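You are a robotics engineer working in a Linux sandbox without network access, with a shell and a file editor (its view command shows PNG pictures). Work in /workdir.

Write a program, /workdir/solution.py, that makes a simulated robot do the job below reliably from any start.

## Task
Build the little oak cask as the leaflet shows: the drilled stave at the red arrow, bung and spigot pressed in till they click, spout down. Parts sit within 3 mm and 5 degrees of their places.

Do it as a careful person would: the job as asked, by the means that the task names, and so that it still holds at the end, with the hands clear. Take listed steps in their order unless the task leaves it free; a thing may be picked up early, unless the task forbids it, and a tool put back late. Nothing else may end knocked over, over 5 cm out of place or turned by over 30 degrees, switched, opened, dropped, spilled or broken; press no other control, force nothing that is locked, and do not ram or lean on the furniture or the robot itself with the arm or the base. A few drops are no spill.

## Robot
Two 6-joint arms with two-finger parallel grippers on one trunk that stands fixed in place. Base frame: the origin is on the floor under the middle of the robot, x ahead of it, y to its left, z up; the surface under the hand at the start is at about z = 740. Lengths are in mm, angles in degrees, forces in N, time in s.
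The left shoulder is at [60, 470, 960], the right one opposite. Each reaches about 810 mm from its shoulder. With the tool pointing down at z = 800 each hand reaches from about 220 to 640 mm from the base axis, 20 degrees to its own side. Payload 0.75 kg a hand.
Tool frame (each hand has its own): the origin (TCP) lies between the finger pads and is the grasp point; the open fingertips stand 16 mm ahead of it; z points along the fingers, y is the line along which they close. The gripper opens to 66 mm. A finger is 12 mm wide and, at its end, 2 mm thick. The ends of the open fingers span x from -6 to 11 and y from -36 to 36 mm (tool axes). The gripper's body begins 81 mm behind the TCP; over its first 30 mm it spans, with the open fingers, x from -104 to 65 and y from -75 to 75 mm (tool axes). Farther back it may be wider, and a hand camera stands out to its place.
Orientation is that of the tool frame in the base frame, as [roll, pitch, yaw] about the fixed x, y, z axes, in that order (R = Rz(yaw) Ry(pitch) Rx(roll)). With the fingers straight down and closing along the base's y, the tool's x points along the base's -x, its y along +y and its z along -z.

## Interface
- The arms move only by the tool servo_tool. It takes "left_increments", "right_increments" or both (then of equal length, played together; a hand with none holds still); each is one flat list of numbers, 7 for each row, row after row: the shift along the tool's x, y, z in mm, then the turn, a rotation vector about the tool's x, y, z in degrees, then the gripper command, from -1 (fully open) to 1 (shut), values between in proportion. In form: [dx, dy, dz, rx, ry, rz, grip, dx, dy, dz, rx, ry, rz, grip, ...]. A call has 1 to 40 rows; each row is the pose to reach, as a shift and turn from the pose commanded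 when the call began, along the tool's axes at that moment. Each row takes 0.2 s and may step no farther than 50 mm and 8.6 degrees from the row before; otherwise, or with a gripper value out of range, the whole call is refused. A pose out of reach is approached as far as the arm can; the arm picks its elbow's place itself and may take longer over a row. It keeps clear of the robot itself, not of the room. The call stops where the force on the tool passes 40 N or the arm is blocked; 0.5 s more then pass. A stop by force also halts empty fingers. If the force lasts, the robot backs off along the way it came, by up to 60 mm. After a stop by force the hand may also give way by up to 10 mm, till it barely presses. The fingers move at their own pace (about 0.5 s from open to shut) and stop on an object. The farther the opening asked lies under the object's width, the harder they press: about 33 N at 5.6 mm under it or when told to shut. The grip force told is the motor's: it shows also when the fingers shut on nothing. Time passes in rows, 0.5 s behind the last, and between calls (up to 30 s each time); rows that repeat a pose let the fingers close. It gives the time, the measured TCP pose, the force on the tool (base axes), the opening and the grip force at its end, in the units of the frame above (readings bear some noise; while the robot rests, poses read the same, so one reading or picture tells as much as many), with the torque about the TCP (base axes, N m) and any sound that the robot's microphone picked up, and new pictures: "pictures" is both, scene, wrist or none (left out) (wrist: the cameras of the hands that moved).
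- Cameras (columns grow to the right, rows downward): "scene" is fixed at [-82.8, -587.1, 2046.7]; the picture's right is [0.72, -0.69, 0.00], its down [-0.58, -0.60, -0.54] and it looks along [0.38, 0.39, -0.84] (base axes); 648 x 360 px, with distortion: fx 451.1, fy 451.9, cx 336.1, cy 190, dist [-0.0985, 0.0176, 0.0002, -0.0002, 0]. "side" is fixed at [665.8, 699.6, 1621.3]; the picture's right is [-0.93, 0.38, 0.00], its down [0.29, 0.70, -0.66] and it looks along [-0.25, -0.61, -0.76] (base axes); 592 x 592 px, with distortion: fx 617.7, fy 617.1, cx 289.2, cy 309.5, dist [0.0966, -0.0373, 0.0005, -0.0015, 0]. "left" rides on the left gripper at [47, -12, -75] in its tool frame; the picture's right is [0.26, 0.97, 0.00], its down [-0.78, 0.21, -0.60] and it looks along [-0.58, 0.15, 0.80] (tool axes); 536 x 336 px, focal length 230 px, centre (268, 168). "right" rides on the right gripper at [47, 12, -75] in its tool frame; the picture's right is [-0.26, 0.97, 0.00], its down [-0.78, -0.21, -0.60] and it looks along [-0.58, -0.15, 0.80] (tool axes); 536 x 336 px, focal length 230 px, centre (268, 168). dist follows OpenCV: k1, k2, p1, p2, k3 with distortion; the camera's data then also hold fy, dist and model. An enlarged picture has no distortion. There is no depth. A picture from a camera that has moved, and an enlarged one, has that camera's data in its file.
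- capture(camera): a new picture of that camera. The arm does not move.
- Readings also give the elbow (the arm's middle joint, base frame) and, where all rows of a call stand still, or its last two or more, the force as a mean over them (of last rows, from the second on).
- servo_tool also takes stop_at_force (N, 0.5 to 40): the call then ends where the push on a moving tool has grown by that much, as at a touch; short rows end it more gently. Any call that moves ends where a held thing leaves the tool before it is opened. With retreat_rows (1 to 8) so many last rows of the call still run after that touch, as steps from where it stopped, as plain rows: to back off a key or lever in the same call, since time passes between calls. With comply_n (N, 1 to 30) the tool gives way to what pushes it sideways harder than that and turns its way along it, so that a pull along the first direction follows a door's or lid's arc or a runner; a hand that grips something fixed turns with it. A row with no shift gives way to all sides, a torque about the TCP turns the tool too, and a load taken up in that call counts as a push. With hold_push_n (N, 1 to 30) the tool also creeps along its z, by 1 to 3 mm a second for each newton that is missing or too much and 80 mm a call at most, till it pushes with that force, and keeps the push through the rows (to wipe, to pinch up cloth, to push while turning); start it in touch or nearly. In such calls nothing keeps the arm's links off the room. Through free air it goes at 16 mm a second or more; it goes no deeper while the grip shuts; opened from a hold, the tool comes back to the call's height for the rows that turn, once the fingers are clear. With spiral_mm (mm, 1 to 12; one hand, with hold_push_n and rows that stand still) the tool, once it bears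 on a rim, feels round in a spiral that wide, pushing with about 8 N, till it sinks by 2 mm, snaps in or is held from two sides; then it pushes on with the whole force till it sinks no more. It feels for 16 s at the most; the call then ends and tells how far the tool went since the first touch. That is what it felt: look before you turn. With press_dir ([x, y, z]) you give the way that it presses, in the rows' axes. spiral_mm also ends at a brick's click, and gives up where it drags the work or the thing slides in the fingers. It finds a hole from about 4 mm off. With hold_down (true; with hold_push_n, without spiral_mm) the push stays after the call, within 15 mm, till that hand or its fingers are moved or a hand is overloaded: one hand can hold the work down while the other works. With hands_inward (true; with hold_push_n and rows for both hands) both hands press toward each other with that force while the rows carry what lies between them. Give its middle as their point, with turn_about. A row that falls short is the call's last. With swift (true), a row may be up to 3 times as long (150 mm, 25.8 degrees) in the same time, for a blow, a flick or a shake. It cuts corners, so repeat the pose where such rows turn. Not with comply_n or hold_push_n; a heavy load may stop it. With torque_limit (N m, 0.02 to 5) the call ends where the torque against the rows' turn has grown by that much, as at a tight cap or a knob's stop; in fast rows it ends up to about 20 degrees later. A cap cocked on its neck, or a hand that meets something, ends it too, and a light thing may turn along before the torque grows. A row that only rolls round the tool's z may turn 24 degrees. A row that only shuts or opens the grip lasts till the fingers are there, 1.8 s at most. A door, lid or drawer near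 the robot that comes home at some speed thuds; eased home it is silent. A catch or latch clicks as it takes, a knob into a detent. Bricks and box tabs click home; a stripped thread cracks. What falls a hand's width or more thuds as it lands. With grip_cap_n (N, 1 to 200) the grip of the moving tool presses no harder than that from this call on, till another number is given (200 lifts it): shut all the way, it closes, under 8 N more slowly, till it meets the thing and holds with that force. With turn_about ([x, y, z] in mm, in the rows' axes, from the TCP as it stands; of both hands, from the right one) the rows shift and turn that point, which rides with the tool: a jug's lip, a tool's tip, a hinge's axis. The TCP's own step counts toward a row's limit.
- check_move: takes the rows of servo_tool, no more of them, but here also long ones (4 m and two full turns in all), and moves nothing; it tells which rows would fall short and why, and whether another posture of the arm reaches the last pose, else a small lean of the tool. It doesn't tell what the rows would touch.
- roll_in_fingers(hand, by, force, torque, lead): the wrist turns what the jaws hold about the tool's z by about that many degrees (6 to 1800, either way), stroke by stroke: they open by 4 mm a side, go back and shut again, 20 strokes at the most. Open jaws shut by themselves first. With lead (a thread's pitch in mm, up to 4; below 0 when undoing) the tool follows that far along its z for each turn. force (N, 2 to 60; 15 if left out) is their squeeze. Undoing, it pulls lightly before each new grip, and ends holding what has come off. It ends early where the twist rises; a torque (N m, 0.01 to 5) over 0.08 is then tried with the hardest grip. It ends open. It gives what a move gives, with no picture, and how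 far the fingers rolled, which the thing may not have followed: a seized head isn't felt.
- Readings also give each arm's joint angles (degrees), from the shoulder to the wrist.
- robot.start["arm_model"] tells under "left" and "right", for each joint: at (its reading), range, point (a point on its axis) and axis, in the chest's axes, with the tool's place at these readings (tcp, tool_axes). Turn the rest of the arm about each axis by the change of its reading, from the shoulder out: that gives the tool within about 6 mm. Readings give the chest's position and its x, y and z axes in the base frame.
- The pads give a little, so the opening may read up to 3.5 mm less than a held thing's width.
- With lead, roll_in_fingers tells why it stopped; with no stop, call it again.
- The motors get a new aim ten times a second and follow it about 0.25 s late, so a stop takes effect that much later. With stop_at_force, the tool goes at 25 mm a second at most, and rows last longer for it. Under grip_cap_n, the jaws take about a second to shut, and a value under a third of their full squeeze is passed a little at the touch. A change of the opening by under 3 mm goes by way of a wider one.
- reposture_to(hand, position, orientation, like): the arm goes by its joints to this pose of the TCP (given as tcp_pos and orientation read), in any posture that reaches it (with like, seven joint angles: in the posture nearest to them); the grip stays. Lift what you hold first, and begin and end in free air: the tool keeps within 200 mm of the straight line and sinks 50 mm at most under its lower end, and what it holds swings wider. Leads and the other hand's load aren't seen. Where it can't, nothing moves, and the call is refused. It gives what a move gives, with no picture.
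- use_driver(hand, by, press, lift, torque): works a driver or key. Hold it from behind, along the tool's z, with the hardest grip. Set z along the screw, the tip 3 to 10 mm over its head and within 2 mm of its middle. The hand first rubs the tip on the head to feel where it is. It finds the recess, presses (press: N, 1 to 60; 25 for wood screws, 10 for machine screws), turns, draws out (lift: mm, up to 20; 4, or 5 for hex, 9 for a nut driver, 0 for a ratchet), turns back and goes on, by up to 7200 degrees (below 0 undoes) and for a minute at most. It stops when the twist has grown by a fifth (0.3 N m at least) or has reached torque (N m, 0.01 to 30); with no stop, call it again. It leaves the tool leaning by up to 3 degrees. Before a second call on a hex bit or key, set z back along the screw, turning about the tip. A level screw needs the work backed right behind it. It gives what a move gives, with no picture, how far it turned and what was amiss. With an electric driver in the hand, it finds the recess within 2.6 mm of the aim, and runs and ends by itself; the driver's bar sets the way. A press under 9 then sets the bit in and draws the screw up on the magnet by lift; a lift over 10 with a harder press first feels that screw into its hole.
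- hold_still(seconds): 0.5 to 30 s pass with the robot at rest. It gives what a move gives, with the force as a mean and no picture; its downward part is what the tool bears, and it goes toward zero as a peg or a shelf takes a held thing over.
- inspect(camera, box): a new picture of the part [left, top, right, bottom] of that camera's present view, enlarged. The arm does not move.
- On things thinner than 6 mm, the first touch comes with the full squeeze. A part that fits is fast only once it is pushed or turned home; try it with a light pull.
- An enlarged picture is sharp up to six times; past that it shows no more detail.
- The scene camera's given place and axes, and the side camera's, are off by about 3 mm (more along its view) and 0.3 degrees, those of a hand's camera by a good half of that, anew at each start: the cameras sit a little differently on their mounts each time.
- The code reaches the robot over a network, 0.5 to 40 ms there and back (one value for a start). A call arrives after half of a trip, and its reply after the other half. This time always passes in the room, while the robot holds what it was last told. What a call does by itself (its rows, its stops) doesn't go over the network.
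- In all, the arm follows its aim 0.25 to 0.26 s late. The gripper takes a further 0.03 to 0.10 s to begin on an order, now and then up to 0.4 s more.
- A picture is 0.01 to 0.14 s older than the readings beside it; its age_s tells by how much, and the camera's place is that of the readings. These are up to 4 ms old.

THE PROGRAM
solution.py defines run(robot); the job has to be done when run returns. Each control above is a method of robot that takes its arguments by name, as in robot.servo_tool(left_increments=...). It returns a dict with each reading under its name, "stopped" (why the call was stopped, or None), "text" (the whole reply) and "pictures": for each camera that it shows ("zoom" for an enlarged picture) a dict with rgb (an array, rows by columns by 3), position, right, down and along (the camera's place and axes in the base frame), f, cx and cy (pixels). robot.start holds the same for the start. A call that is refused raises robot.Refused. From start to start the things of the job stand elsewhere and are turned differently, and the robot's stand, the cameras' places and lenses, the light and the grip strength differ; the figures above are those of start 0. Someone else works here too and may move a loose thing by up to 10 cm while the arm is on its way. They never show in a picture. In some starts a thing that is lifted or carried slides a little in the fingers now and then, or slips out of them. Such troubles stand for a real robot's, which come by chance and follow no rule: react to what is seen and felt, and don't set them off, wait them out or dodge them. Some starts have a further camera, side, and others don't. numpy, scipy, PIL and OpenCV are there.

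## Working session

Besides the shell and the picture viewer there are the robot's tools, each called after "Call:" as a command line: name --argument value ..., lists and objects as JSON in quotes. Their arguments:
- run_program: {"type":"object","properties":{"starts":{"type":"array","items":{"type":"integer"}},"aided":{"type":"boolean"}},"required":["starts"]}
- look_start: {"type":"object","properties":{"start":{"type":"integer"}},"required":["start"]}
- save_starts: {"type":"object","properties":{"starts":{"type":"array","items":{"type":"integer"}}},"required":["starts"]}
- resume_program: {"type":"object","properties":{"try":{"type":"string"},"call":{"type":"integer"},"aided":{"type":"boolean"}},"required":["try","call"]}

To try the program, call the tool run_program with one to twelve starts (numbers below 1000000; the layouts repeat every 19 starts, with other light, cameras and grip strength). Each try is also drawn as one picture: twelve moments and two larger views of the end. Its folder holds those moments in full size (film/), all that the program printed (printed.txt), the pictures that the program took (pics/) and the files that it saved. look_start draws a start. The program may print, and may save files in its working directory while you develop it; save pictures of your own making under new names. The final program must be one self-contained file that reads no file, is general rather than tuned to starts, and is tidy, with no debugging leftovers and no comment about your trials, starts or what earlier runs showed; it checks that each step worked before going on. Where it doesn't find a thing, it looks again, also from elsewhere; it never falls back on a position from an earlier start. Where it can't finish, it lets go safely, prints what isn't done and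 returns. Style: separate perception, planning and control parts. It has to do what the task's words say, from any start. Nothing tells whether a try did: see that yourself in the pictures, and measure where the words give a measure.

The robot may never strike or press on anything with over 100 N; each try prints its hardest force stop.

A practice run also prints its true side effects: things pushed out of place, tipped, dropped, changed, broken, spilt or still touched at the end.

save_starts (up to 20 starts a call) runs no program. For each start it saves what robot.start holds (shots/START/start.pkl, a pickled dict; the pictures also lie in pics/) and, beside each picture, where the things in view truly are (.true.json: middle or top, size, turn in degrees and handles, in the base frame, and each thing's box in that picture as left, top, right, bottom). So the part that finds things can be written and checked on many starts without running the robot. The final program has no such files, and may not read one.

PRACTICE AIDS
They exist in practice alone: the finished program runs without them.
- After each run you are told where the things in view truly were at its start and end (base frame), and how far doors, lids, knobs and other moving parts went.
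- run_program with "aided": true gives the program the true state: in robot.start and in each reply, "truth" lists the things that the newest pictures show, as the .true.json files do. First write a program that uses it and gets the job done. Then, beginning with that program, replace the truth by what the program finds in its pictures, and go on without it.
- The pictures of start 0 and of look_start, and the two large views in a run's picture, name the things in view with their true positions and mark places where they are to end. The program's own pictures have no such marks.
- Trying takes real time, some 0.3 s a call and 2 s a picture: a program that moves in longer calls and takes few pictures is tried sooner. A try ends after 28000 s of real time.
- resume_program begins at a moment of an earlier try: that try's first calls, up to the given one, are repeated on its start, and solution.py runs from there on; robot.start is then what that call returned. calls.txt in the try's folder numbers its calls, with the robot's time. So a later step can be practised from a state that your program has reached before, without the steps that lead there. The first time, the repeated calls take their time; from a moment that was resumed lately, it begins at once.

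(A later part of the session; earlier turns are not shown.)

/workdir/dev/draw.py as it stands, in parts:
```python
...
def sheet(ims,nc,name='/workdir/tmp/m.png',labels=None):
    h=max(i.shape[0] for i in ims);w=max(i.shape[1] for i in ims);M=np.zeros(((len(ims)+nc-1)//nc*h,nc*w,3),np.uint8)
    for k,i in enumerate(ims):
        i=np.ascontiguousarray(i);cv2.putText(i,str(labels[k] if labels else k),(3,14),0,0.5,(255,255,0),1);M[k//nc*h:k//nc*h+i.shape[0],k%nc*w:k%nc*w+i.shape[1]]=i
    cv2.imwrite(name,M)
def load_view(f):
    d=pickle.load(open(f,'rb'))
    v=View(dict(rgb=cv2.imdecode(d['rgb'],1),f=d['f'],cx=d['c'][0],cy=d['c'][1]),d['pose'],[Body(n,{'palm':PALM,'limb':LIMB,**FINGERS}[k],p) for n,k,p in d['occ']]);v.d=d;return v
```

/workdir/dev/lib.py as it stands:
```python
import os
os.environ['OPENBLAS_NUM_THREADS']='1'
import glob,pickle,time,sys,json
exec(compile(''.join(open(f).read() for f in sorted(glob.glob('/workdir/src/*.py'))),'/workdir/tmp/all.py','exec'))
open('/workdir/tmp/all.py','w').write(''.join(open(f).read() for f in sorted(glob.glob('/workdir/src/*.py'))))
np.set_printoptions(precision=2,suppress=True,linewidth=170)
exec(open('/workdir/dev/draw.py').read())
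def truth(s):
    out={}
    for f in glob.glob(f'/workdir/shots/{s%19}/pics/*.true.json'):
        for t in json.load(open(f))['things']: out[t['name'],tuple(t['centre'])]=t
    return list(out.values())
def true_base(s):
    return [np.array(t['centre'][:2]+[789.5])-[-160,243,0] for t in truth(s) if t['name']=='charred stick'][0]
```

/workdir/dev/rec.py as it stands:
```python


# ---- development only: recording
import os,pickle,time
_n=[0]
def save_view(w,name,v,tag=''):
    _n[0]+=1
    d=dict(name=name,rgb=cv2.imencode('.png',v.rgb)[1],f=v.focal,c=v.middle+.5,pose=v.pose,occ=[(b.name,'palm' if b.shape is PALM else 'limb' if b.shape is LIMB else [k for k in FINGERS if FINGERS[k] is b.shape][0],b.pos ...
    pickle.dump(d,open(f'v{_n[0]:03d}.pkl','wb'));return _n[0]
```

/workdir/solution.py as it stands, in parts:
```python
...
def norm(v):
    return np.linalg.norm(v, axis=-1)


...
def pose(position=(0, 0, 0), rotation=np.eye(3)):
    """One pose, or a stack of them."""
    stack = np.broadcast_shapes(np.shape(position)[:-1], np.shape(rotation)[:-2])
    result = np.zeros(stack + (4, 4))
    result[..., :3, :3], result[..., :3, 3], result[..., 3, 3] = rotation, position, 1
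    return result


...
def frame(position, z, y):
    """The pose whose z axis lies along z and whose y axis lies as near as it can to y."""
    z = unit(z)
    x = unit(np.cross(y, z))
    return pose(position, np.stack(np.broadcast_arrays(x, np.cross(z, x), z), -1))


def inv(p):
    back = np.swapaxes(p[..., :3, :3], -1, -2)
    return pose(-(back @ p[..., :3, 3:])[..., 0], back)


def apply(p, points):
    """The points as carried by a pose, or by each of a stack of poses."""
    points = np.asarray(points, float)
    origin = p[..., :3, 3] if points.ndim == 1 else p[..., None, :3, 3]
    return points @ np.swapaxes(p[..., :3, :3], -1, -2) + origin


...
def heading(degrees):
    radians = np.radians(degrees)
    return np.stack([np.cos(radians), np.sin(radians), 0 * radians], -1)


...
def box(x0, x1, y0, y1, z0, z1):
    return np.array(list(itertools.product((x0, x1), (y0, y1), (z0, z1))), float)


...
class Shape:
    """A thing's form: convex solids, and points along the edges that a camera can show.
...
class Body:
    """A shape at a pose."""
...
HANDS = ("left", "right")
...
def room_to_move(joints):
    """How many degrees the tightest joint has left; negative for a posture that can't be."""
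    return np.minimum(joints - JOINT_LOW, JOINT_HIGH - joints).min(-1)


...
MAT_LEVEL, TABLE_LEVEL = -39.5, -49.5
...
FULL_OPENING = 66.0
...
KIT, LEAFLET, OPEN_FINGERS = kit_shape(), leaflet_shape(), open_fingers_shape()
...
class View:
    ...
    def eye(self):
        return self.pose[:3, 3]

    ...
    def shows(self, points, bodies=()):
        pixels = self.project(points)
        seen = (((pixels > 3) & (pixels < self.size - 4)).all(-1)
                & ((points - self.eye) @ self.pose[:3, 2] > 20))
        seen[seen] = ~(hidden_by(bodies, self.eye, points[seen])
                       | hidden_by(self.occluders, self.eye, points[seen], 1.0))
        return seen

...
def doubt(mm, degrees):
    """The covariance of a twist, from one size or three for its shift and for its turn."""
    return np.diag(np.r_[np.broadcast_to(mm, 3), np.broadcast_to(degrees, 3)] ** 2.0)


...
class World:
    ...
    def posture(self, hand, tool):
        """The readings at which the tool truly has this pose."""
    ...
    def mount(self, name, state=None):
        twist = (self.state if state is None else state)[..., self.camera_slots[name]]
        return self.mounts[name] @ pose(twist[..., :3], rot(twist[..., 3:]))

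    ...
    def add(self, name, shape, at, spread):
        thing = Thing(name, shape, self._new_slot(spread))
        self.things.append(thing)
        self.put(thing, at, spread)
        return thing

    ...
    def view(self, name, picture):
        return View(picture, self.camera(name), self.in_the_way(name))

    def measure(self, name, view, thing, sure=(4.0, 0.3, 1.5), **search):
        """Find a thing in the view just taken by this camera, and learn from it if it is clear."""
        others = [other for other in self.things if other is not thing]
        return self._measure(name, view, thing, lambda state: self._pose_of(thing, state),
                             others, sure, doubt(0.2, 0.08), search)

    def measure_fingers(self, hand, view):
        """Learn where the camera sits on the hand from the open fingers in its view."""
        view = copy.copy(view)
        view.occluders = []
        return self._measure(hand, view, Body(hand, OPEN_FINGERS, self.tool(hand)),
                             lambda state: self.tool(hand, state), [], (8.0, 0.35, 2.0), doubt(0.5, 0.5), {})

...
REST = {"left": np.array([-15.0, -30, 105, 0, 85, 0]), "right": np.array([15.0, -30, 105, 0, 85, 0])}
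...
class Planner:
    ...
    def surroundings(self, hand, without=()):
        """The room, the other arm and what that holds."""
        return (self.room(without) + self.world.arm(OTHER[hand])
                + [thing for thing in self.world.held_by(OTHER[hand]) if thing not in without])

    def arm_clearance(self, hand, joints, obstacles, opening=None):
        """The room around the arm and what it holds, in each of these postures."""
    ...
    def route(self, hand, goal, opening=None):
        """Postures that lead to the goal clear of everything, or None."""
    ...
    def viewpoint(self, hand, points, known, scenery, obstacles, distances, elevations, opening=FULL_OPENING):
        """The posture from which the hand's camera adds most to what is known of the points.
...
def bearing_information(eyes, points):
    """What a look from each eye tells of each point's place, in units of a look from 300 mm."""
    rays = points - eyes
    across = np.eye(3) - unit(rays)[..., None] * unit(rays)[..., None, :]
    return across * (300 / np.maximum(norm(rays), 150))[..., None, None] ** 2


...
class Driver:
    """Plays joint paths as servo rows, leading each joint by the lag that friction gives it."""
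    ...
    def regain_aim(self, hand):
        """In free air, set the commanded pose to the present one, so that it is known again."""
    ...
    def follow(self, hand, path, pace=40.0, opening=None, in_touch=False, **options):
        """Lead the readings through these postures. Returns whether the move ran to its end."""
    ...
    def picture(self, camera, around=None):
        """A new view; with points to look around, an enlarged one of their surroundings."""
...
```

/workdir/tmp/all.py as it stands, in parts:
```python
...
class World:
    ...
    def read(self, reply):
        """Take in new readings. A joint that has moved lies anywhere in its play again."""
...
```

View /workdir/tmp/m.png

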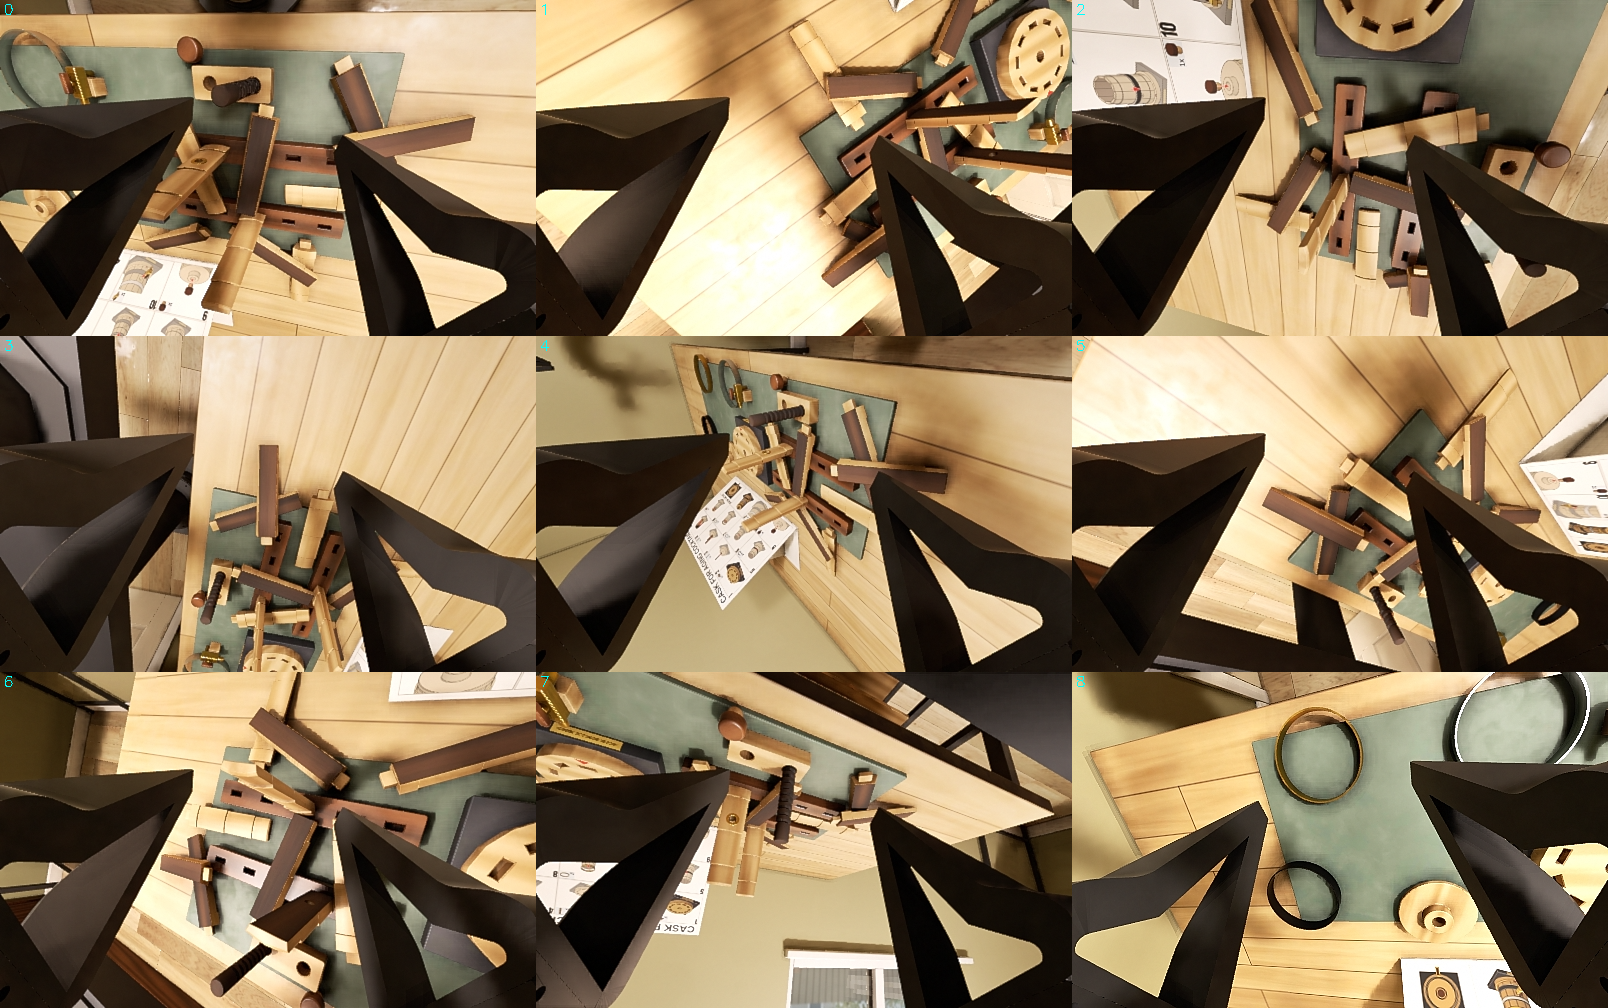

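```bash
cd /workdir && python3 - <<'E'
exec(open('dev/lib.py').read())
for s in (0,4,6):
    print(s,true_base(s))
    for t in truth(s): print('  ',t['name'],t['centre'],t['size'],t['yaw'],t['tilt'],t['foot_top_z'])
E
cat dev/meas.py | head -130
```

```text
0 [518.  -20.  789.5]
   tap stave [447.0, 170.0, 836.0] [38.0, 164.0, 17.0] -90.0 90 [754.0, 918.0]
   oak stave [474.0, 140.0, 776.0] [38.0, 17.0, 164.0] -72.0 90 [768.0, 785.0]
   oak stave [507.0, 350.0, 758.0] [38.0, 17.0, 164.0] -176.0 90 [750.0, 767.0]
   oak stave [672.0, 308.0, 755.0] [38.0, 17.0, 164.0] -89.0 95 [740.0, 770.0]
   oak stave [552.0, 224.0, 836.0] [38.0, 17.0, 164.0] -90.0 0 [754.0, 918.0]
   oak stave [628.0, 254.0, 763.0] [38.0, 17.0, 164.0] 154.0 87 [748.0, 777.0]
   oak stave [639.0, 70.0, 753.0] [38.0, 17.0, 164.0] 31.0 98 [729.0, 777.0]
   oak stave [397.0, 364.0, 756.0] [38.0, 17.0, 164.0] 121.0 93 [742.0, 771.0]
   oak stave [412.0, 404.0, 764.0] [38.0, 17.0, 164.0] -169.0 107 [732.0, 797.0]
   oak stave [460.0, 228.0, 774.0] [38.0, 17.0, 164.0] 80.0 90 [764.0, 784.0]
   iron hoop [566.0, -406.0, 760.0] [126.0, 126.0, 20.0] 19.0 0 [750.0, 770.0]
   steel hoop [359.0, -115.0, 758.0] [121.0, 121.0, 16.0] 96.0 0 [750.0, 766.0]
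   brass hoop [355.0, -335.0, 758.0] [116.0, 116.0, 16.0] -30.0 0 [750.0, 766.0]
   charred stick [358.0, 223.0, 813.0] [17.0, 17.0, 120.0] -90.0 0 [753.0, 873.0]
   cask lid [600.0, -199.0, 766.0] [110.0, 110.0, 32.0] -16.0 0 [750.0, 782.0]
   cork bung [321.0, 145.0, 764.0] [27.0, 27.0, 29.0] -43.0 0 [750.0, 779.0]
4 [518.   30.  789.5]
   tap stave [447.0, 220.0, 836.0] [38.0, 164.0, 17.0] -90.0 90 [754.0, 918.0]
   oak stave [570.0, 230.0, 776.0] [38.0, 17.0, 164.0] -71.0 90 [768.0, 785.0]
   oak stave [634.0, 492.0, 746.0] [38.0, 17.0, 164.0] 89.0 93 [733.0, 760.0]
   oak stave [642.0, 479.0, 759.0] [38.0, 17.0, 164.0] -179.0 86 [743.0, 775.0]
   oak stave [601.0, 372.0, 758.0] [38.0, 17.0, 164.0] 15.0 90 [750.0, 767.0]
   oak stave [656.0, 313.0, 749.0] [38.0, 17.0, 164.0] 5.0 90 [740.0, 757.0]
   oak stave [649.0, 161.0, 780.0] [38.0, 17.0, 164.0] -85.0 71 [745.0, 815.0]
   oak stave [331.0, 470.0, 748.0] [38.0, 17.0, 164.0] 81.0 90 [740.0, 757.0]
   oak stave [580.0, 336.0, 773.0] [38.0, 17.0, 164.0] 80.0 95 [756.0, 790.0]
   oak stave [487.0, 362.0, 767.0] [38.0, 17.0, 164.0] -178.0 92 [744.0, 791.0]
   iron hoop [610.0, -334.0, 758.0] [126.0, 126.0, 20.0] 124.0 8 [737.0, 780.0]
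   steel hoop [401.0, -150.0, 758.0] [121.0, 121.0, 16.0] -90.0 0 [750.0, 766.0]
   brass hoop [338.0, -348.0, 756.0] [116.0, 116.0, 16.0] -123.0 8 [738.0, 774.0]
   charred stick [358.0, 273.0, 813.0] [17.0, 17.0, 120.0] -90.0 0 [753.0, 873.0]
   cask lid [582.0, -143.0, 766.0] [110.0, 110.0, 32.0] -3.0 0 [750.0, 782.0]
   cork bung [381.0, 166.0, 762.0] [27.0, 27.0, 29.0] -28.0 66 [740.0, 785.0]
6 [518.   80.  789.5]
   tap stave [447.0, 270.0, 836.0] [38.0, 164.0, 17.0] -90.0 90 [754.0, 918.0]
   oak stave [461.0, 225.0, 776.0] [38.0, 17.0, 164.0] -83.0 90 [768.0, 785.0]
   oak stave [730.0, 508.0, 746.0] [38.0, 17.0, 164.0] 100.0 93 [733.0, 760.0]
   oak stave [711.0, 449.0, 749.0] [38.0, 17.0, 164.0] -76.0 90 [740.0, 757.0]
   oak stave [646.0, 318.0, 752.0] [38.0, 17.0, 164.0] 148.0 97 [732.0, 773.0]
   oak stave [587.0, 270.0, 778.0] [38.0, 17.0, 164.0] 64.0 90 [767.0, 789.0]
   oak stave [552.0, 216.0, 836.0] [38.0, 17.0, 164.0] -90.0 0 [754.0, 918.0]
   oak stave [544.0, 484.0, 758.0] [38.0, 17.0, 164.0] -63.0 90 [750.0, 767.0]
   oak stave [592.0, 335.0, 771.0] [38.0, 17.0, 164.0] 80.0 98 [750.0, 792.0]
   oak stave [447.0, 324.0, 836.0] [38.0, 17.0, 164.0] -90.0 0 [754.0, 918.0]
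   iron hoop [562.0, -315.0, 760.0] [126.0, 126.0, 20.0] -105.0 0 [750.0, 770.0]
   steel hoop [349.0, -61.0, 758.0] [121.0, 121.0, 16.0] -179.0 0 [750.0, 766.0]
   brass hoop [355.0, -236.0, 758.0] [116.0, 116.0, 16.0] -84.0 0 [750.0, 766.0]
   charred stick [358.0, 323.0, 813.0] [17.0, 17.0, 120.0] -90.0 0 [753.0, 873.0]
   cask lid [495.0, -84.0, 766.0] [110.0, 110.0, 32.0] -1.0 0 [750.0, 782.0]
   cork bung [399.0, 299.0, 764.0] [27.0, 27.0, 29.0] 61.0 0 [750.0, 779.0]
# multi-view edge fit with shape parameters (development only)
import pickle,sys
exec(open('/workdir/src/a_geom.py').read())
class V:
    def __init__(s,n,sig=(3,3)):
        c=pickle.load(open(n+'.pkl','rb')) if isinstance(n,str) else n;s.c=c;s.n=n;s.rgb=c['rgb']
        s.f,s.cx,s.cy=c['f'],c['cx'],c['cy']
        R=np.column_stack([c['right'],c['down'],c['along']]);u,_,vt=np.linalg.svd(R);s.pose=pose(c['position'],u@vt)
        L=cv2.GaussianBlur(np.log(s.rgb.astype(np.float32)+25),(0,0),0.9)
        s.gx=cv2.Scharr(L,-1,1,0)/32;s.gy=cv2.Scharr(L,-1,0,1)/32
    def project(s,P,T=None):
        q=apply(inv(s.pose if T is None else T),P);return q[...,:2]/q[...,2:]*s.f+[s.cx-.5,s.cy-.5]
def draw(v,bodies,sc=2,col=(0,255,0),im=None):
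    if im is None: im=cv2.resize(v.rgb[:,:,::-1],None,fx=sc,fy=sc,interpolation=cv2.INTER_CUBIC)
    eye=v.pose[:3,3]
    for b in bodies:
        i=b.shape.facing(apply(inv(b.pose),eye));P=apply(b.pose,b.shape.points[i])
        h=np.zeros(len(P),bool)
        for o in bodies:h|=o.hides(eye,P,-0.15)
        h|=apply(inv(v.pose),P)[:,2]<5
        for u in (v.project(P[~h])+.5)*sc-.5:
            if np.abs(u).max()<5000:cv2.circle(im,(int(round(u[0]*16)),int(round(u[1]*16))),12,col,-1,cv2.LINE_AA,4)
    return im
def peaks(v,uv,nrm,r):
    off=np.arange(-r,r+.01,0.75,dtype=np.float32)
    m=(uv[:,None,:]+nrm[:,None,:]*off[None,:,None]).astype(np.float32)
    gx=cv2.remap(v.gx,m[...,0],m[...,1],cv2.INTER_LINEAR);gy=cv2.remap(v.gy,m[...,0],m[...,1],cv2.INTER_LINEAR)
    nx,ny=nrm[:,0,None,None],nrm[:,1,None,None]
    a=((gx*nx+gy*ny)**2).sum(-1);b=((gy*nx-gx*ny)**2).sum(-1);g=np.sqrt(a)
    pk=(g[:,1:-1]>g[:,:-2])&(g[:,1:-1]>=g[:,2:])
    sub=.5*(g[:,:-2]-g[:,2:])/np.minimum(g[:,:-2]-2*g[:,1:-1]+g[:,2:],-1e-9)
    w=(a/(a+6*b+0.03**2))[:,1:-1]**2*pk
    d=off[1:-1]+.75*np.clip(sub,-.5,.5)
    k=np.argsort(-w,1)[:,:min(8,w.shape[1])]
    return np.take_along_axis(d,k,1),np.take_along_axis(w,k,1)
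def vis(v,b,bodies):
    eye=v.pose[:3,3];i=b.shape.facing(apply(inv(b.pose),eye));P=apply(b.pose,b.shape.points[i])
    q=apply(inv(v.pose),P);u=v.project(P);H,W=v.rgb.shape[:2]
    ok=(q[:,2]>20)&(u[:,0]>3)&(u[:,0]<W-4)&(u[:,1]>3)&(u[:,1]<H-4);i=i[ok];P=P[ok];u=u[ok]
    h=np.zeros(len(P),bool)
    for o in bodies:h|=o.hides(eye,P,-0.15)
    if hasattr(v,'mask'):h|=v.mask[u[:,1].round().astype(int),u[:,0].round().astype(int)]
    return i[~h]
def lin(v,b,i):
    P=apply(b.pose,b.shape.points[i]);T=b.shape.tangents[i]@b.pose[:3,:3].T
    u=v.project(P);t=unit(v.project(P+.1*T)-u);n=np.c_[-t[:,1],t[:,0]]
    q=apply(inv(v.pose),P);g=np.c_[n,-(n*q[:,:2]).sum(1)/q[:,2]]*(v.f/q[:,2:])@v.pose[:3,:3].T
    return P,u,n,g
def em(J,D,W,H0,g0,s0,s1=0.8,steps=10):
    th=np.zeros(J.shape[1])
    for s in np.geomspace(s0,s1,steps):
        e=D-(J@th)[:,None];w=W*np.exp(-.5*(e/s)**2);tot=w.sum(1);w/= (tot+0.15)[:,None]
        a=w.sum(1)/s**2/3;y=(w*D).sum(1)/s**2/3
        th=np.linalg.solve((J.T*a)@J+H0,J.T@y+g0)
    e=D-(J@th)[:,None]
    return th,(W*np.exp(-.5*(e/1.0)**2)).max(1)
def fitcam(v,bodies,radii=(12,5,3)):
    for r in radii:
        Js,Ds,Ws=[],[],[]
        for b in bodies:
            i=vis(v,b,bodies)
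            if not len(i):continue
            P,u,n,g=lin(v,b,i);D,W=peaks(v,u,n,r)
            Js.append(-np.c_[g,np.radians(np.cross(P-v.pose[:3,3],g))]);Ds.append(D);Ws.append(W)
        if not Js:return 0
        th,sc=em(np.vstack(Js),np.vstack(Ds),np.vstack(Ws),np.diag([1/8**2]*3+[1/2**2]*3),0,r/2)
        v.pose=nudged(v.pose,th)
    return sc.mean()
def coarse(v,bodies,R=40):
    # image shift search
    U,N=[],[]
    for b in bodies:
        i=vis(v,b,bodies)
        if len(i):P,u,n,g=lin(v,b,i);U.append(u);N.append(n)
    U=np.vstack(U);N=np.vstack(N);k=np.round(np.arctan2(N[:,1],N[:,0])/np.pi*8).astype(int)%8
    S=np.zeros((2*R+1,2*R+1))
    for j in range(8):
        nx,ny=np.cos(j*np.pi/8),np.sin(j*np.pi/8)
        a=((v.gx*nx+v.gy*ny)**2).sum(-1);b=((v.gy*nx-v.gx*ny)**2).sum(-1)
        m=np.pad(cv2.GaussianBlur((a/(a+6*b+.05**2)).astype(np.float32),(0,0),1.5),R+1)
        for x,y in U[k==j].round().astype(int):S+=m[y+1:y+2*R+2,x+1:x+2*R+2]
    y,x=np.unravel_index(S.argmax(),S.shape);c=v.project(bodies[0].pose[:3,3])
    ray=lambda u:v.pose[:3,:3]@unit(np.r_[(u-[v.cx,v.cy])/v.f,1])
    v.pose=nudged(v.pose,np.r_[0,0,0,np.degrees(np.cross(ray(c+[x-R,y-R]),ray(c)))])
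def bundle(views,make,par,free,poses,prior_cam,iters=4,r=3,pprior=3.,fixed=()):
    # make(par)->list of shapes (same topology); poses list; cameras free with priors (pose0, sig)
    for it in range(iters):
        sh=make(par);bodies=[Body('',s,p) for s,p in zip(sh,poses)]
        dP=[]
        for k in free:
            s2=make(dict(par,**{k:par[k]+0.02}));row=[]
            for a,b in zip(sh,s2):
                from scipy.spatial import cKDTree
                dd,j=cKDTree(np.c_[b.points,np.abs(b.tangents)*2]).query(np.c_[a.points,np.abs(a.tangents)*2])
                d=b.points[j]-a.points;d-=a.tangents*(d*a.tangents).sum(1)[:,None];d[norm(d)>0.1]=0;row.append(d/0.02)
            dP.append(row)
        nv,nb,nf=len(views),len(bodies),len(free);n=6*nv+6*nb+nf
        Js,Ds,Ws=[],[],[]
        for a,v in enumerate(views):
            for c,b in enumerate(bodies):
                i=vis(v,b,bodies)
                if not len(i):continue
                P,u,nn,g=lin(v,b,i);D,W=peaks(v,u,nn,r);J=np.zeros((len(i),n))
                J[:,6*a:6*a+6]=-np.c_[g,np.radians(np.cross(P-v.pose[:3,3],g))]
                J[:,6*nv+6*c:6*nv+6*c+6]=np.c_[g,np.radians(np.cross(P-b.pose[:3,3],g))]
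                for f in range(nf):J[:,6*nv+6*nb+f]=((dP[f][c][i]@b.pose[:3,:3].T)*g).sum(1)
                Js.append(J);Ds.append(D);Ws.append(W)
        H=np.zeros(n);g0=np.zeros(n)
        for a,v in enumerate(views):
            p0,sg=prior_cam[a];H[6*a:6*a+6]=1/np.repeat(sg,3)**2;g0[6*a:6*a+6]=H[6*a:6*a+6]*twist_between(v.pose,p0)
        H[6*nv:6*nv+6*nb]=1/5**2;H[6*nv+6*nb:]=1/pprior**2
        for c,dofs in fixed:H[6*nv+6*c+np.array(dofs)]=1e6
        th,sc=em(np.vstack(Js),np.vstack(Ds),np.vstack(Ws),np.diag(H),g0,r/2,0.7,6)
        for a,v in enumerate(views):v.pose=nudged(v.pose,th[6*a:6*a+6])
        for c in range(nb):poses[c]=nudged(poses[c],th[6*nv+6*c:6*nv+6*c+6])
        for f,k in enumerate(free):par[k]+=th[6*nv+6*nb+f]
        print(it,round(sc.mean(),3),{k:round(float(par[k]),2) for k in free})
    return [Body('',s,p) for s,p in zip(make(par),poses)]
def darkmask(v):
    m=(cv2.GaussianBlur(v.rgb,(0,0),2).max(-1)<48).astype(np.uint8);m=cv2.morphologyEx(m,cv2.MORPH_OPEN,np.ones((9,9)))
    return cv2.dilate(m,np.ones((9,9)))>0
```

```bash
cd /workdir && cat > tmp/exp.py <<'E'

import json,glob
def run(robot):
    w=World(robot.start);D=Driver(robot,w);P=Planner(w)
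    s=int(os.getcwd().split('start')[-1])
    T={}
    for f in glob.glob(f'/workdir/shots/{s%19}/pics/*.true.json'):
        for t in json.load(open(f))['things']: T[t['name'],tuple(t['centre'])]=t
    T=list(T.values())
    for h in HANDS:
        w.measure_fingers(h,w.view(h,robot.start['pictures'][h]));D.regain_aim(h)
    for h in HANDS: D.follow(h,REST[h])
    kit=w.add('kit',KIT,pose([520,0,789.5]),doubt([50,70,4],[.1,.1,2]))
    v=D.picture('scene',box(280,850,-450,450,740,800));f=w.measure('scene',v,kit,samples=8000)
    leaf=w.add('leaflet',LEAFLET,kit.pose@pose([190,0,TABLE_LEVEL]),doubt([20,35,2],[.3,1.5,9]))
    f=w.measure('scene',v,leaf)
    base=[np.array(t['centre'][:2]+[789.5])-[-160,243,0] for t in T if t['name']=='charred stick'][0]
    P.keep_out=[Body('unknown',Shape(blocks=[box(-240,300,-600,700,-50,135)]),kit.pose)]
    for h,ys,n in(('left',(70,340),3),('right',(-340,60),3)):
        g=np.array([[x,y,-30] for x in np.arange(-220,101,52) for y in np.arange(ys[0],ys[1]+1,52)]);pts=apply(kit.pose,g)
        known=np.tile(np.eye(3)*.08,(len(pts),1,1))
        for k in range(n):
            q,gain=P.viewpoint(h,pts,known,[kit,leaf],P.surroundings(h),(260,380),(50,85),FULL_OPENING)
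            D.follow(h,P.route(h,q));v=D.picture(h);w.measure_fingers(h,v);w.measure(h,v,kit)
            known+=bearing_information(v.eye,pts)*v.shows(pts,[kit,leaf])[:,None,None]
        D.follow(h,P.route(h,REST[h]))
    bl=[]
    for t in T:
        c=np.array(t['centre'])-base;lo,hi=np.array(t['foot_top_z'])-789.5
        r=25 if hi>60 else max(t['size'])/2
        bl.append(box(c[0]-r,c[0]+r,c[1]-r,c[1]+r,lo,hi))
    bl.append(box(-185,-115,-15,15,-40,20))
    P.keep_out=[Body('unknown',Shape(blocks=bl),kit.pose)]
    c=lambda n:[np.array(t['centre'])-base for t in T if t['name']==n][0]
    jobs=[('tap','left',c('tap stave'),95,[(0,20),(35,25),(-40,25),(90,25),(-90,35),(180,45),(140,40),(0,75)]),
          ('bung','left',c('cork bung'),28,[(0,35),(-90,35),(90,40),(180,50),(-45,80)]),
          ('stick','left',c('charred stick'),70,[(-90,25),(-30,30),(180,45)]),
          ('spigot','right',np.array([-147,2,-8.]),42,[(90,15),(90,50),(0,30),(45,25),(135,35),(180,50),(90,85)]),
          ('lid','right',c('cask lid'),65,[(0,15),(90,15),(45,40),(0,80)]),
          ('iron hoop','right',c('iron hoop'),70,[(0,25),(90,50),(0,85)]),
          ('steel hoop','right',c('steel hoop'),70,[(0,35),(90,30),(0,85)]),
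          ('brass hoop','right',c('brass hoop'),70,[(0,35),(90,30),(0,85)]),
          ('base','right',np.zeros(3),80,[(90,35),(45,60),(20,25)])]
    R=np.random.default_rng(0);last=None
    for name,h,cen,rad,looks in jobs:
        if last and last!=h:D.follow(last,P.route(last,REST[last]))
        last=h;tg=apply(kit.pose,cen)
        for az,el in looks:
            n=4000;da=R.normal(size=(n,2))*[14,9];st=np.radians(el+da[:,1])[:,None]
            lk=heading(az+da[:,0])*np.cos(st)-Z*np.sin(st);d=R.uniform(130+rad,260+rad,n)
            ip=np.c_[R.uniform([-0.1,-0.45],[0.3,-0.2],(n,2)),np.ones(n)]
            cam=frame(tg-lk*d[:,None],lk,R.normal(size=(n,3)))@inv(frame(0*Z,ip,Y))
            q=w.posture(h,cam@inv(w.mount(h)));ok=np.flatnonzero(room_to_move(q)>3)
            ok=ok[np.argsort(norm(da[ok]/[14,9])+d[ok]/100)][:150]
            if len(ok):ok=ok[P.arm_clearance(h,q[ok],P.surroundings(h),66)>=18]
            r=P.route(h,q[ok[0]]) if len(ok) else None
            if r is None:print('no',name,az,el);continue
            D.follow(h,r);v=D.picture(h);f=w.measure(h,v,kit)
            z=D.picture(h,tg+rad*np.vstack([np.eye(3),-np.eye(3)]));w.measure(h,z,kit)
            print(name,save_view(w,h,z,name),az,el,f and round(f.score),file=open('log.txt','a'))
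E
cat src/*.py dev/rec.py tmp/exp.py > solution.py
```

```text
(no output)
```

Call:
run_program --starts '[4,1]'

```text
start 4: the program ran to its end; ended at 255 s after 130 calls; force stops 0; side effects: none; picture: runs/012_start4/film.png
truly, at the start (base frame, mm): tap stave middle [447.0, 220.0, 836.0], turned -90.0 degrees; oak stave middle [570.0, 230.0, 776.0], turned -71.0 degrees; oak stave middle [634.0, 492.0, 746.0], turned 89.0 degrees; oak stave middle [642.0, 479.0, 759.0], turned -179.0 degrees; oak stave middle [601.0, 372.0, 758.0], turned 15.0 degrees; oak stave middle [656.0, 313.0, 749.0], turned 5.0 degrees; oak stave middle [649.0, 161.0, 780.0], turned -85.0 degrees; oak stave middle [331.0, 470.0, 748.0], turned 81.0 degrees; oak stave middle [580.0, 336.0, 773.0], turned 80.0 degrees; oak stave middle [487.0, 362.0, 767.0], turned -178.0 degrees; iron hoop middle [610.0, -334.0, 758.0], turned 124.0 degrees; steel hoop middle [401.0, -150.0, 758.0], turned -90.0 degrees; brass hoop middle [338.0, -348.0, 756.0], turned -123.0 degrees; charred stick middle [358.0, 273.0, 813.0], turned -90.0 degrees; cask lid middle [582.0, -143.0, 766.0], turned -3.0 degrees; cork bung middle [381.0, 166.0, 762.0], turned -28.0 degrees
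truly, at the end (base frame, mm): tap stave middle [447.0, 220.0, 836.0], turned -90.0 degrees; oak stave middle [570.0, 230.0, 776.0], turned -71.0 degrees; oak stave middle [634.0, 492.0, 746.0], turned 89.0 degrees; oak stave middle [642.0, 479.0, 759.0], turned -179.0 degrees; oak stave middle [601.0, 372.0, 758.0], turned 15.0 degrees; oak stave middle [656.0, 313.0, 749.0], turned 5.0 degrees; oak stave middle [649.0, 161.0, 780.0], turned -85.0 degrees; oak stave middle [331.0, 470.0, 748.0], turned 81.0 degrees; oak stave middle [580.0, 336.0, 773.0], turned 80.0 degrees; oak stave middle [487.0, 362.0, 767.0], turned -178.0 degrees; iron hoop middle [610.0, -334.0, 758.0], turned 124.0 degrees; steel hoop middle [401.0, -150.0, 758.0], turned -90.0 degrees; brass hoop middle [338.0, -348.0, 756.0], turned -123.0 degrees; charred stick middle [358.0, 273.0, 813.0], turned -90.0 degrees; cask lid middle [582.0, -143.0, 766.0], turned -3.0 degrees; cork bung middle [381.0, 166.0, 762.0], turned -28.0 degrees
no bung -90 35
no bung 180 50
no brass hoop 0 35

start 1: the program ran to its end; ended at 261 s after 127 calls; force stops 0; side effects: none; picture: runs/012_start1/film.png
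truly, at the start (base frame, mm): tap stave middle [497.0, 220.0, 836.0], turned -90.0 degrees; oak stave middle [547.0, 223.0, 771.0], turned 178.0 degrees; oak stave middle [577.0, 464.0, 768.0], turned 139.0 degrees; oak stave middle [733.0, 326.0, 762.0], turned -88.0 degrees; oak stave middle [602.0, 274.0, 836.0], turned -90.0 degrees; oak stave middle [663.0, 299.0, 760.0], turned -141.0 degrees; oak stave middle [675.0, 240.0, 766.0], turned 164.0 degrees; oak stave middle [471.0, 536.0, 749.0], turned -5.0 degrees; oak stave middle [611.0, 449.0, 756.0], turned -79.0 degrees; oak stave middle [549.0, 243.0, 756.0], turned -168.0 degrees; iron hoop middle [601.0, -386.0, 759.0], turned 52.0 degrees; steel hoop middle [403.0, -165.0, 758.0], turned -122.0 degrees; brass hoop middle [426.0, -365.0, 758.0], turned 6.0 degrees; charred stick middle [408.0, 273.0, 813.0], turned -90.0 degrees; cask lid middle [592.0, -197.0, 766.0], turned -59.0 degrees; cork bung middle [445.0, 217.0, 764.0], turned -34.0 degrees
truly, at the end (base frame, mm): tap stave middle [497.0, 220.0, 836.0], turned -90.0 degrees; oak stave middle [547.0, 223.0, 771.0], turned 178.0 degrees; oak stave middle [577.0, 464.0, 768.0], turned 139.0 degrees; oak stave middle [733.0, 326.0, 762.0], turned -88.0 degrees; oak stave middle [602.0, 274.0, 836.0], turned -90.0 degrees; oak stave middle [663.0, 299.0, 760.0], turned -141.0 degrees; oak stave middle [675.0, 240.0, 766.0], turned 164.0 degrees; oak stave middle [471.0, 536.0, 749.0], turned -5.0 degrees; oak stave middle [611.0, 449.0, 756.0], turned -79.0 degrees; oak stave middle [549.0, 243.0, 756.0], turned -168.0 degrees; iron hoop middle [601.0, -386.0, 759.0], turned 52.0 degrees; steel hoop middle [403.0, -165.0, 758.0], turned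 -122.0 degrees; brass hoop middle [426.0, -365.0, 758.0], turned 6.0 degrees; charred stick middle [408.0, 273.0, 813.0], turned -90.0 degrees; cask lid middle [592.0, -197.0, 766.0], turned -59.0 degrees; cork bung middle [445.0, 217.0, 764.0], turned -34.0 degrees
no tap 140 40
no bung -90 35
no bung 180 50
no bung -45 80
```

```bash
cd /workdir && cat runs/012_start4/log.txt | tr '\n' ';'; cat > tmp/t11.py <<'E'
exec(open('dev/lib.py').read())
ims=[];lab=[]
for f in sorted(glob.glob(f'{sys.argv[1]}/v*.pkl')):
    v=load_view(f)
    if v.d['tag'] in sys.argv[2].split(','):
        ims+= [v.rgb[:,:,::-1].copy()];lab.append(f[-7:-4])
sheet(ims[:12],3,labels=lab)
E
python3 tmp/t11.py runs/012_start4 tap,stick
```

```text
tap 1 0 20 157;tap 2 35 25 93;tap 3 -40 25 169;tap 4 90 25 133;tap 5 -90 35 110;tap 6 180 45 147;tap 7 140 40 193;tap 8 0 75 284;bung 9 0 35 170;bung 10 90 40 114;bung 11 -45 80 189;stick 12 -90 25 136;stick 13 -30 30 203;stick 14 180 45 144;spigot 15 90 15 57;spigot 16 90 50 152;spigot 17 0 30 135;spigot 18 45 25 97;spigot 19 135 35 60;spigot 20 180 50 72;spigot 21 90 85 146;lid 22 0 15 17;lid 23 90 15 38;lid 24 45 40 27;lid 25 0 80 21;iron hoop 26 0 25 14;iron hoop 27 90 50 77;iron hoop 28 0 85 38;steel hoop 29 0 35 124;steel hoop 30 90 30 61;steel hoop 31 0 85 87;brass hoop 32 90 30 41;brass hoop 33 0 85 46;base 34 90 35 178;base 35 45 60 200;base 36 20 25 206;
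```

View /workdir/tmp/m.png

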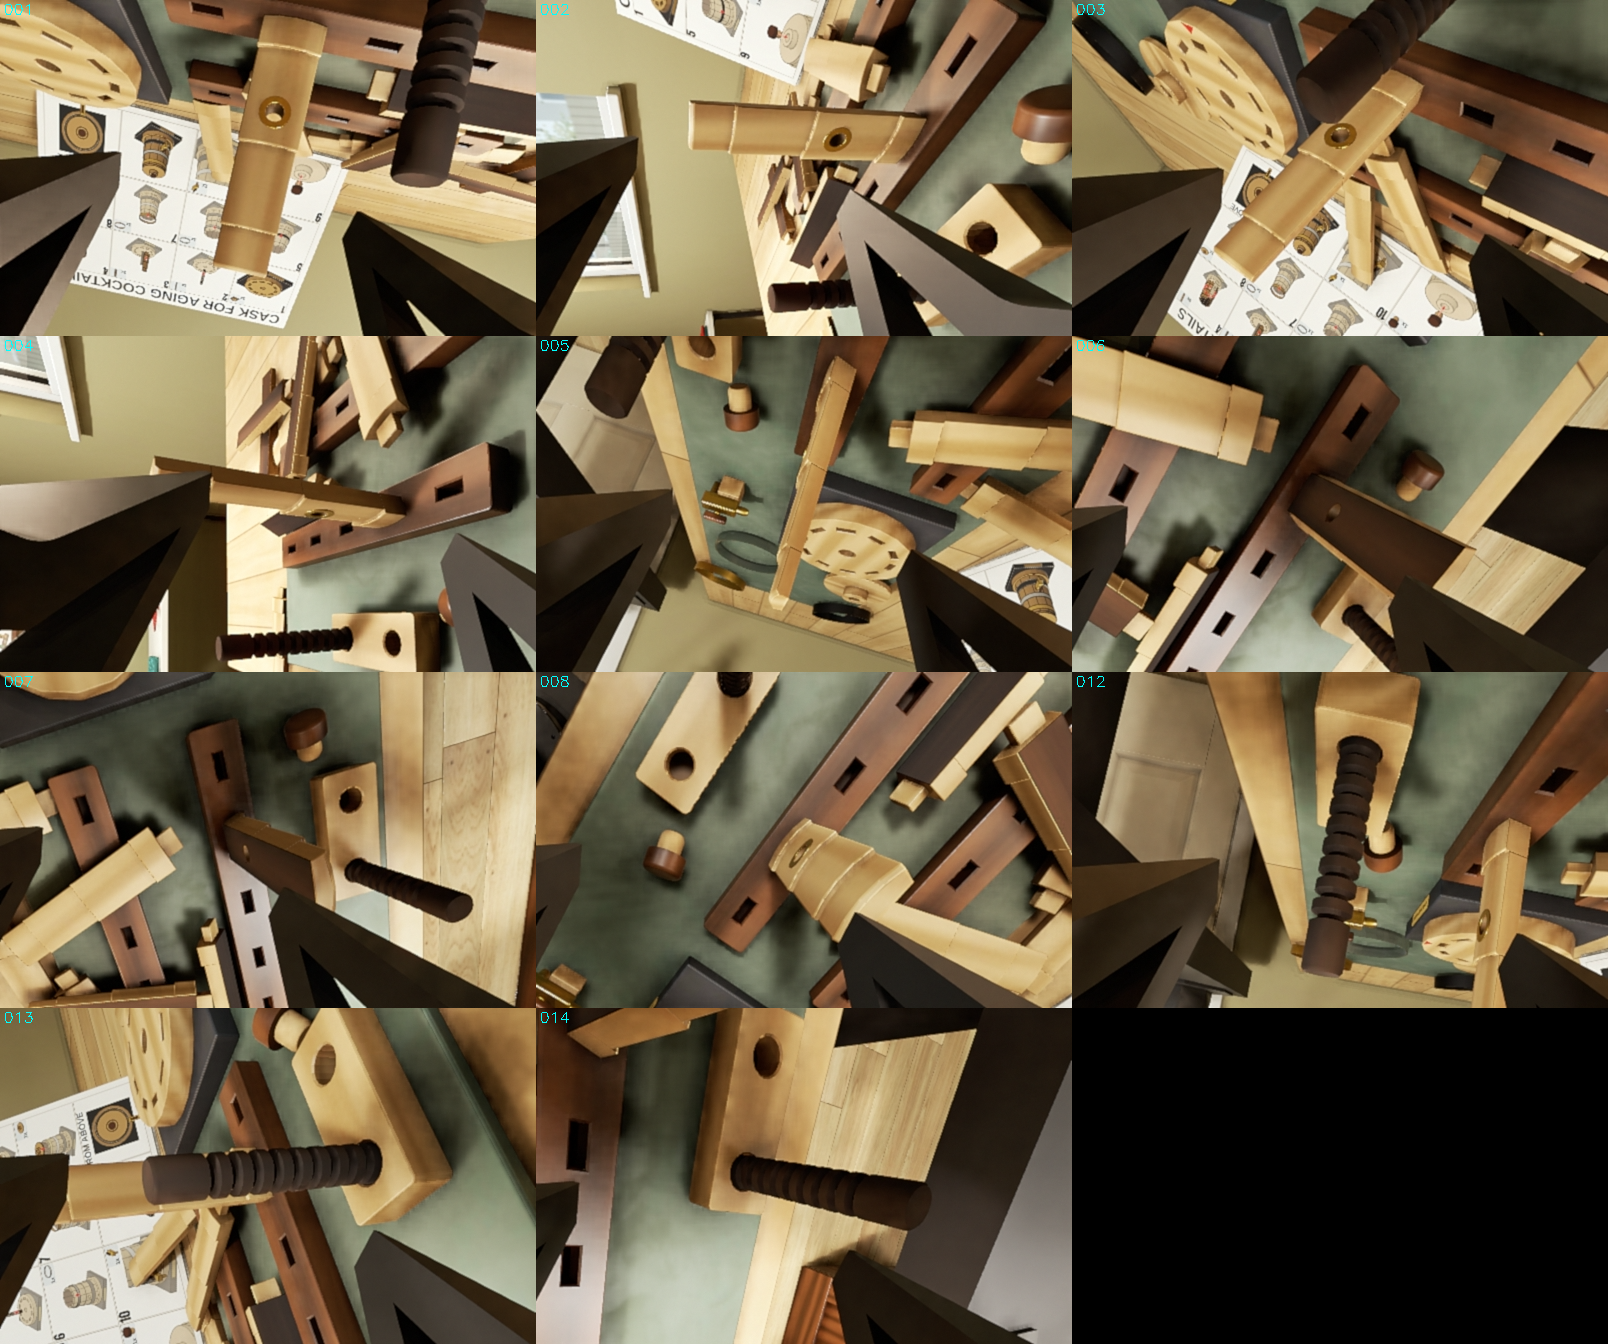

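```bash
cd /workdir && python3 tmp/t11.py runs/012_start4 spigot,bung,lid
```

```text
(no output)
```

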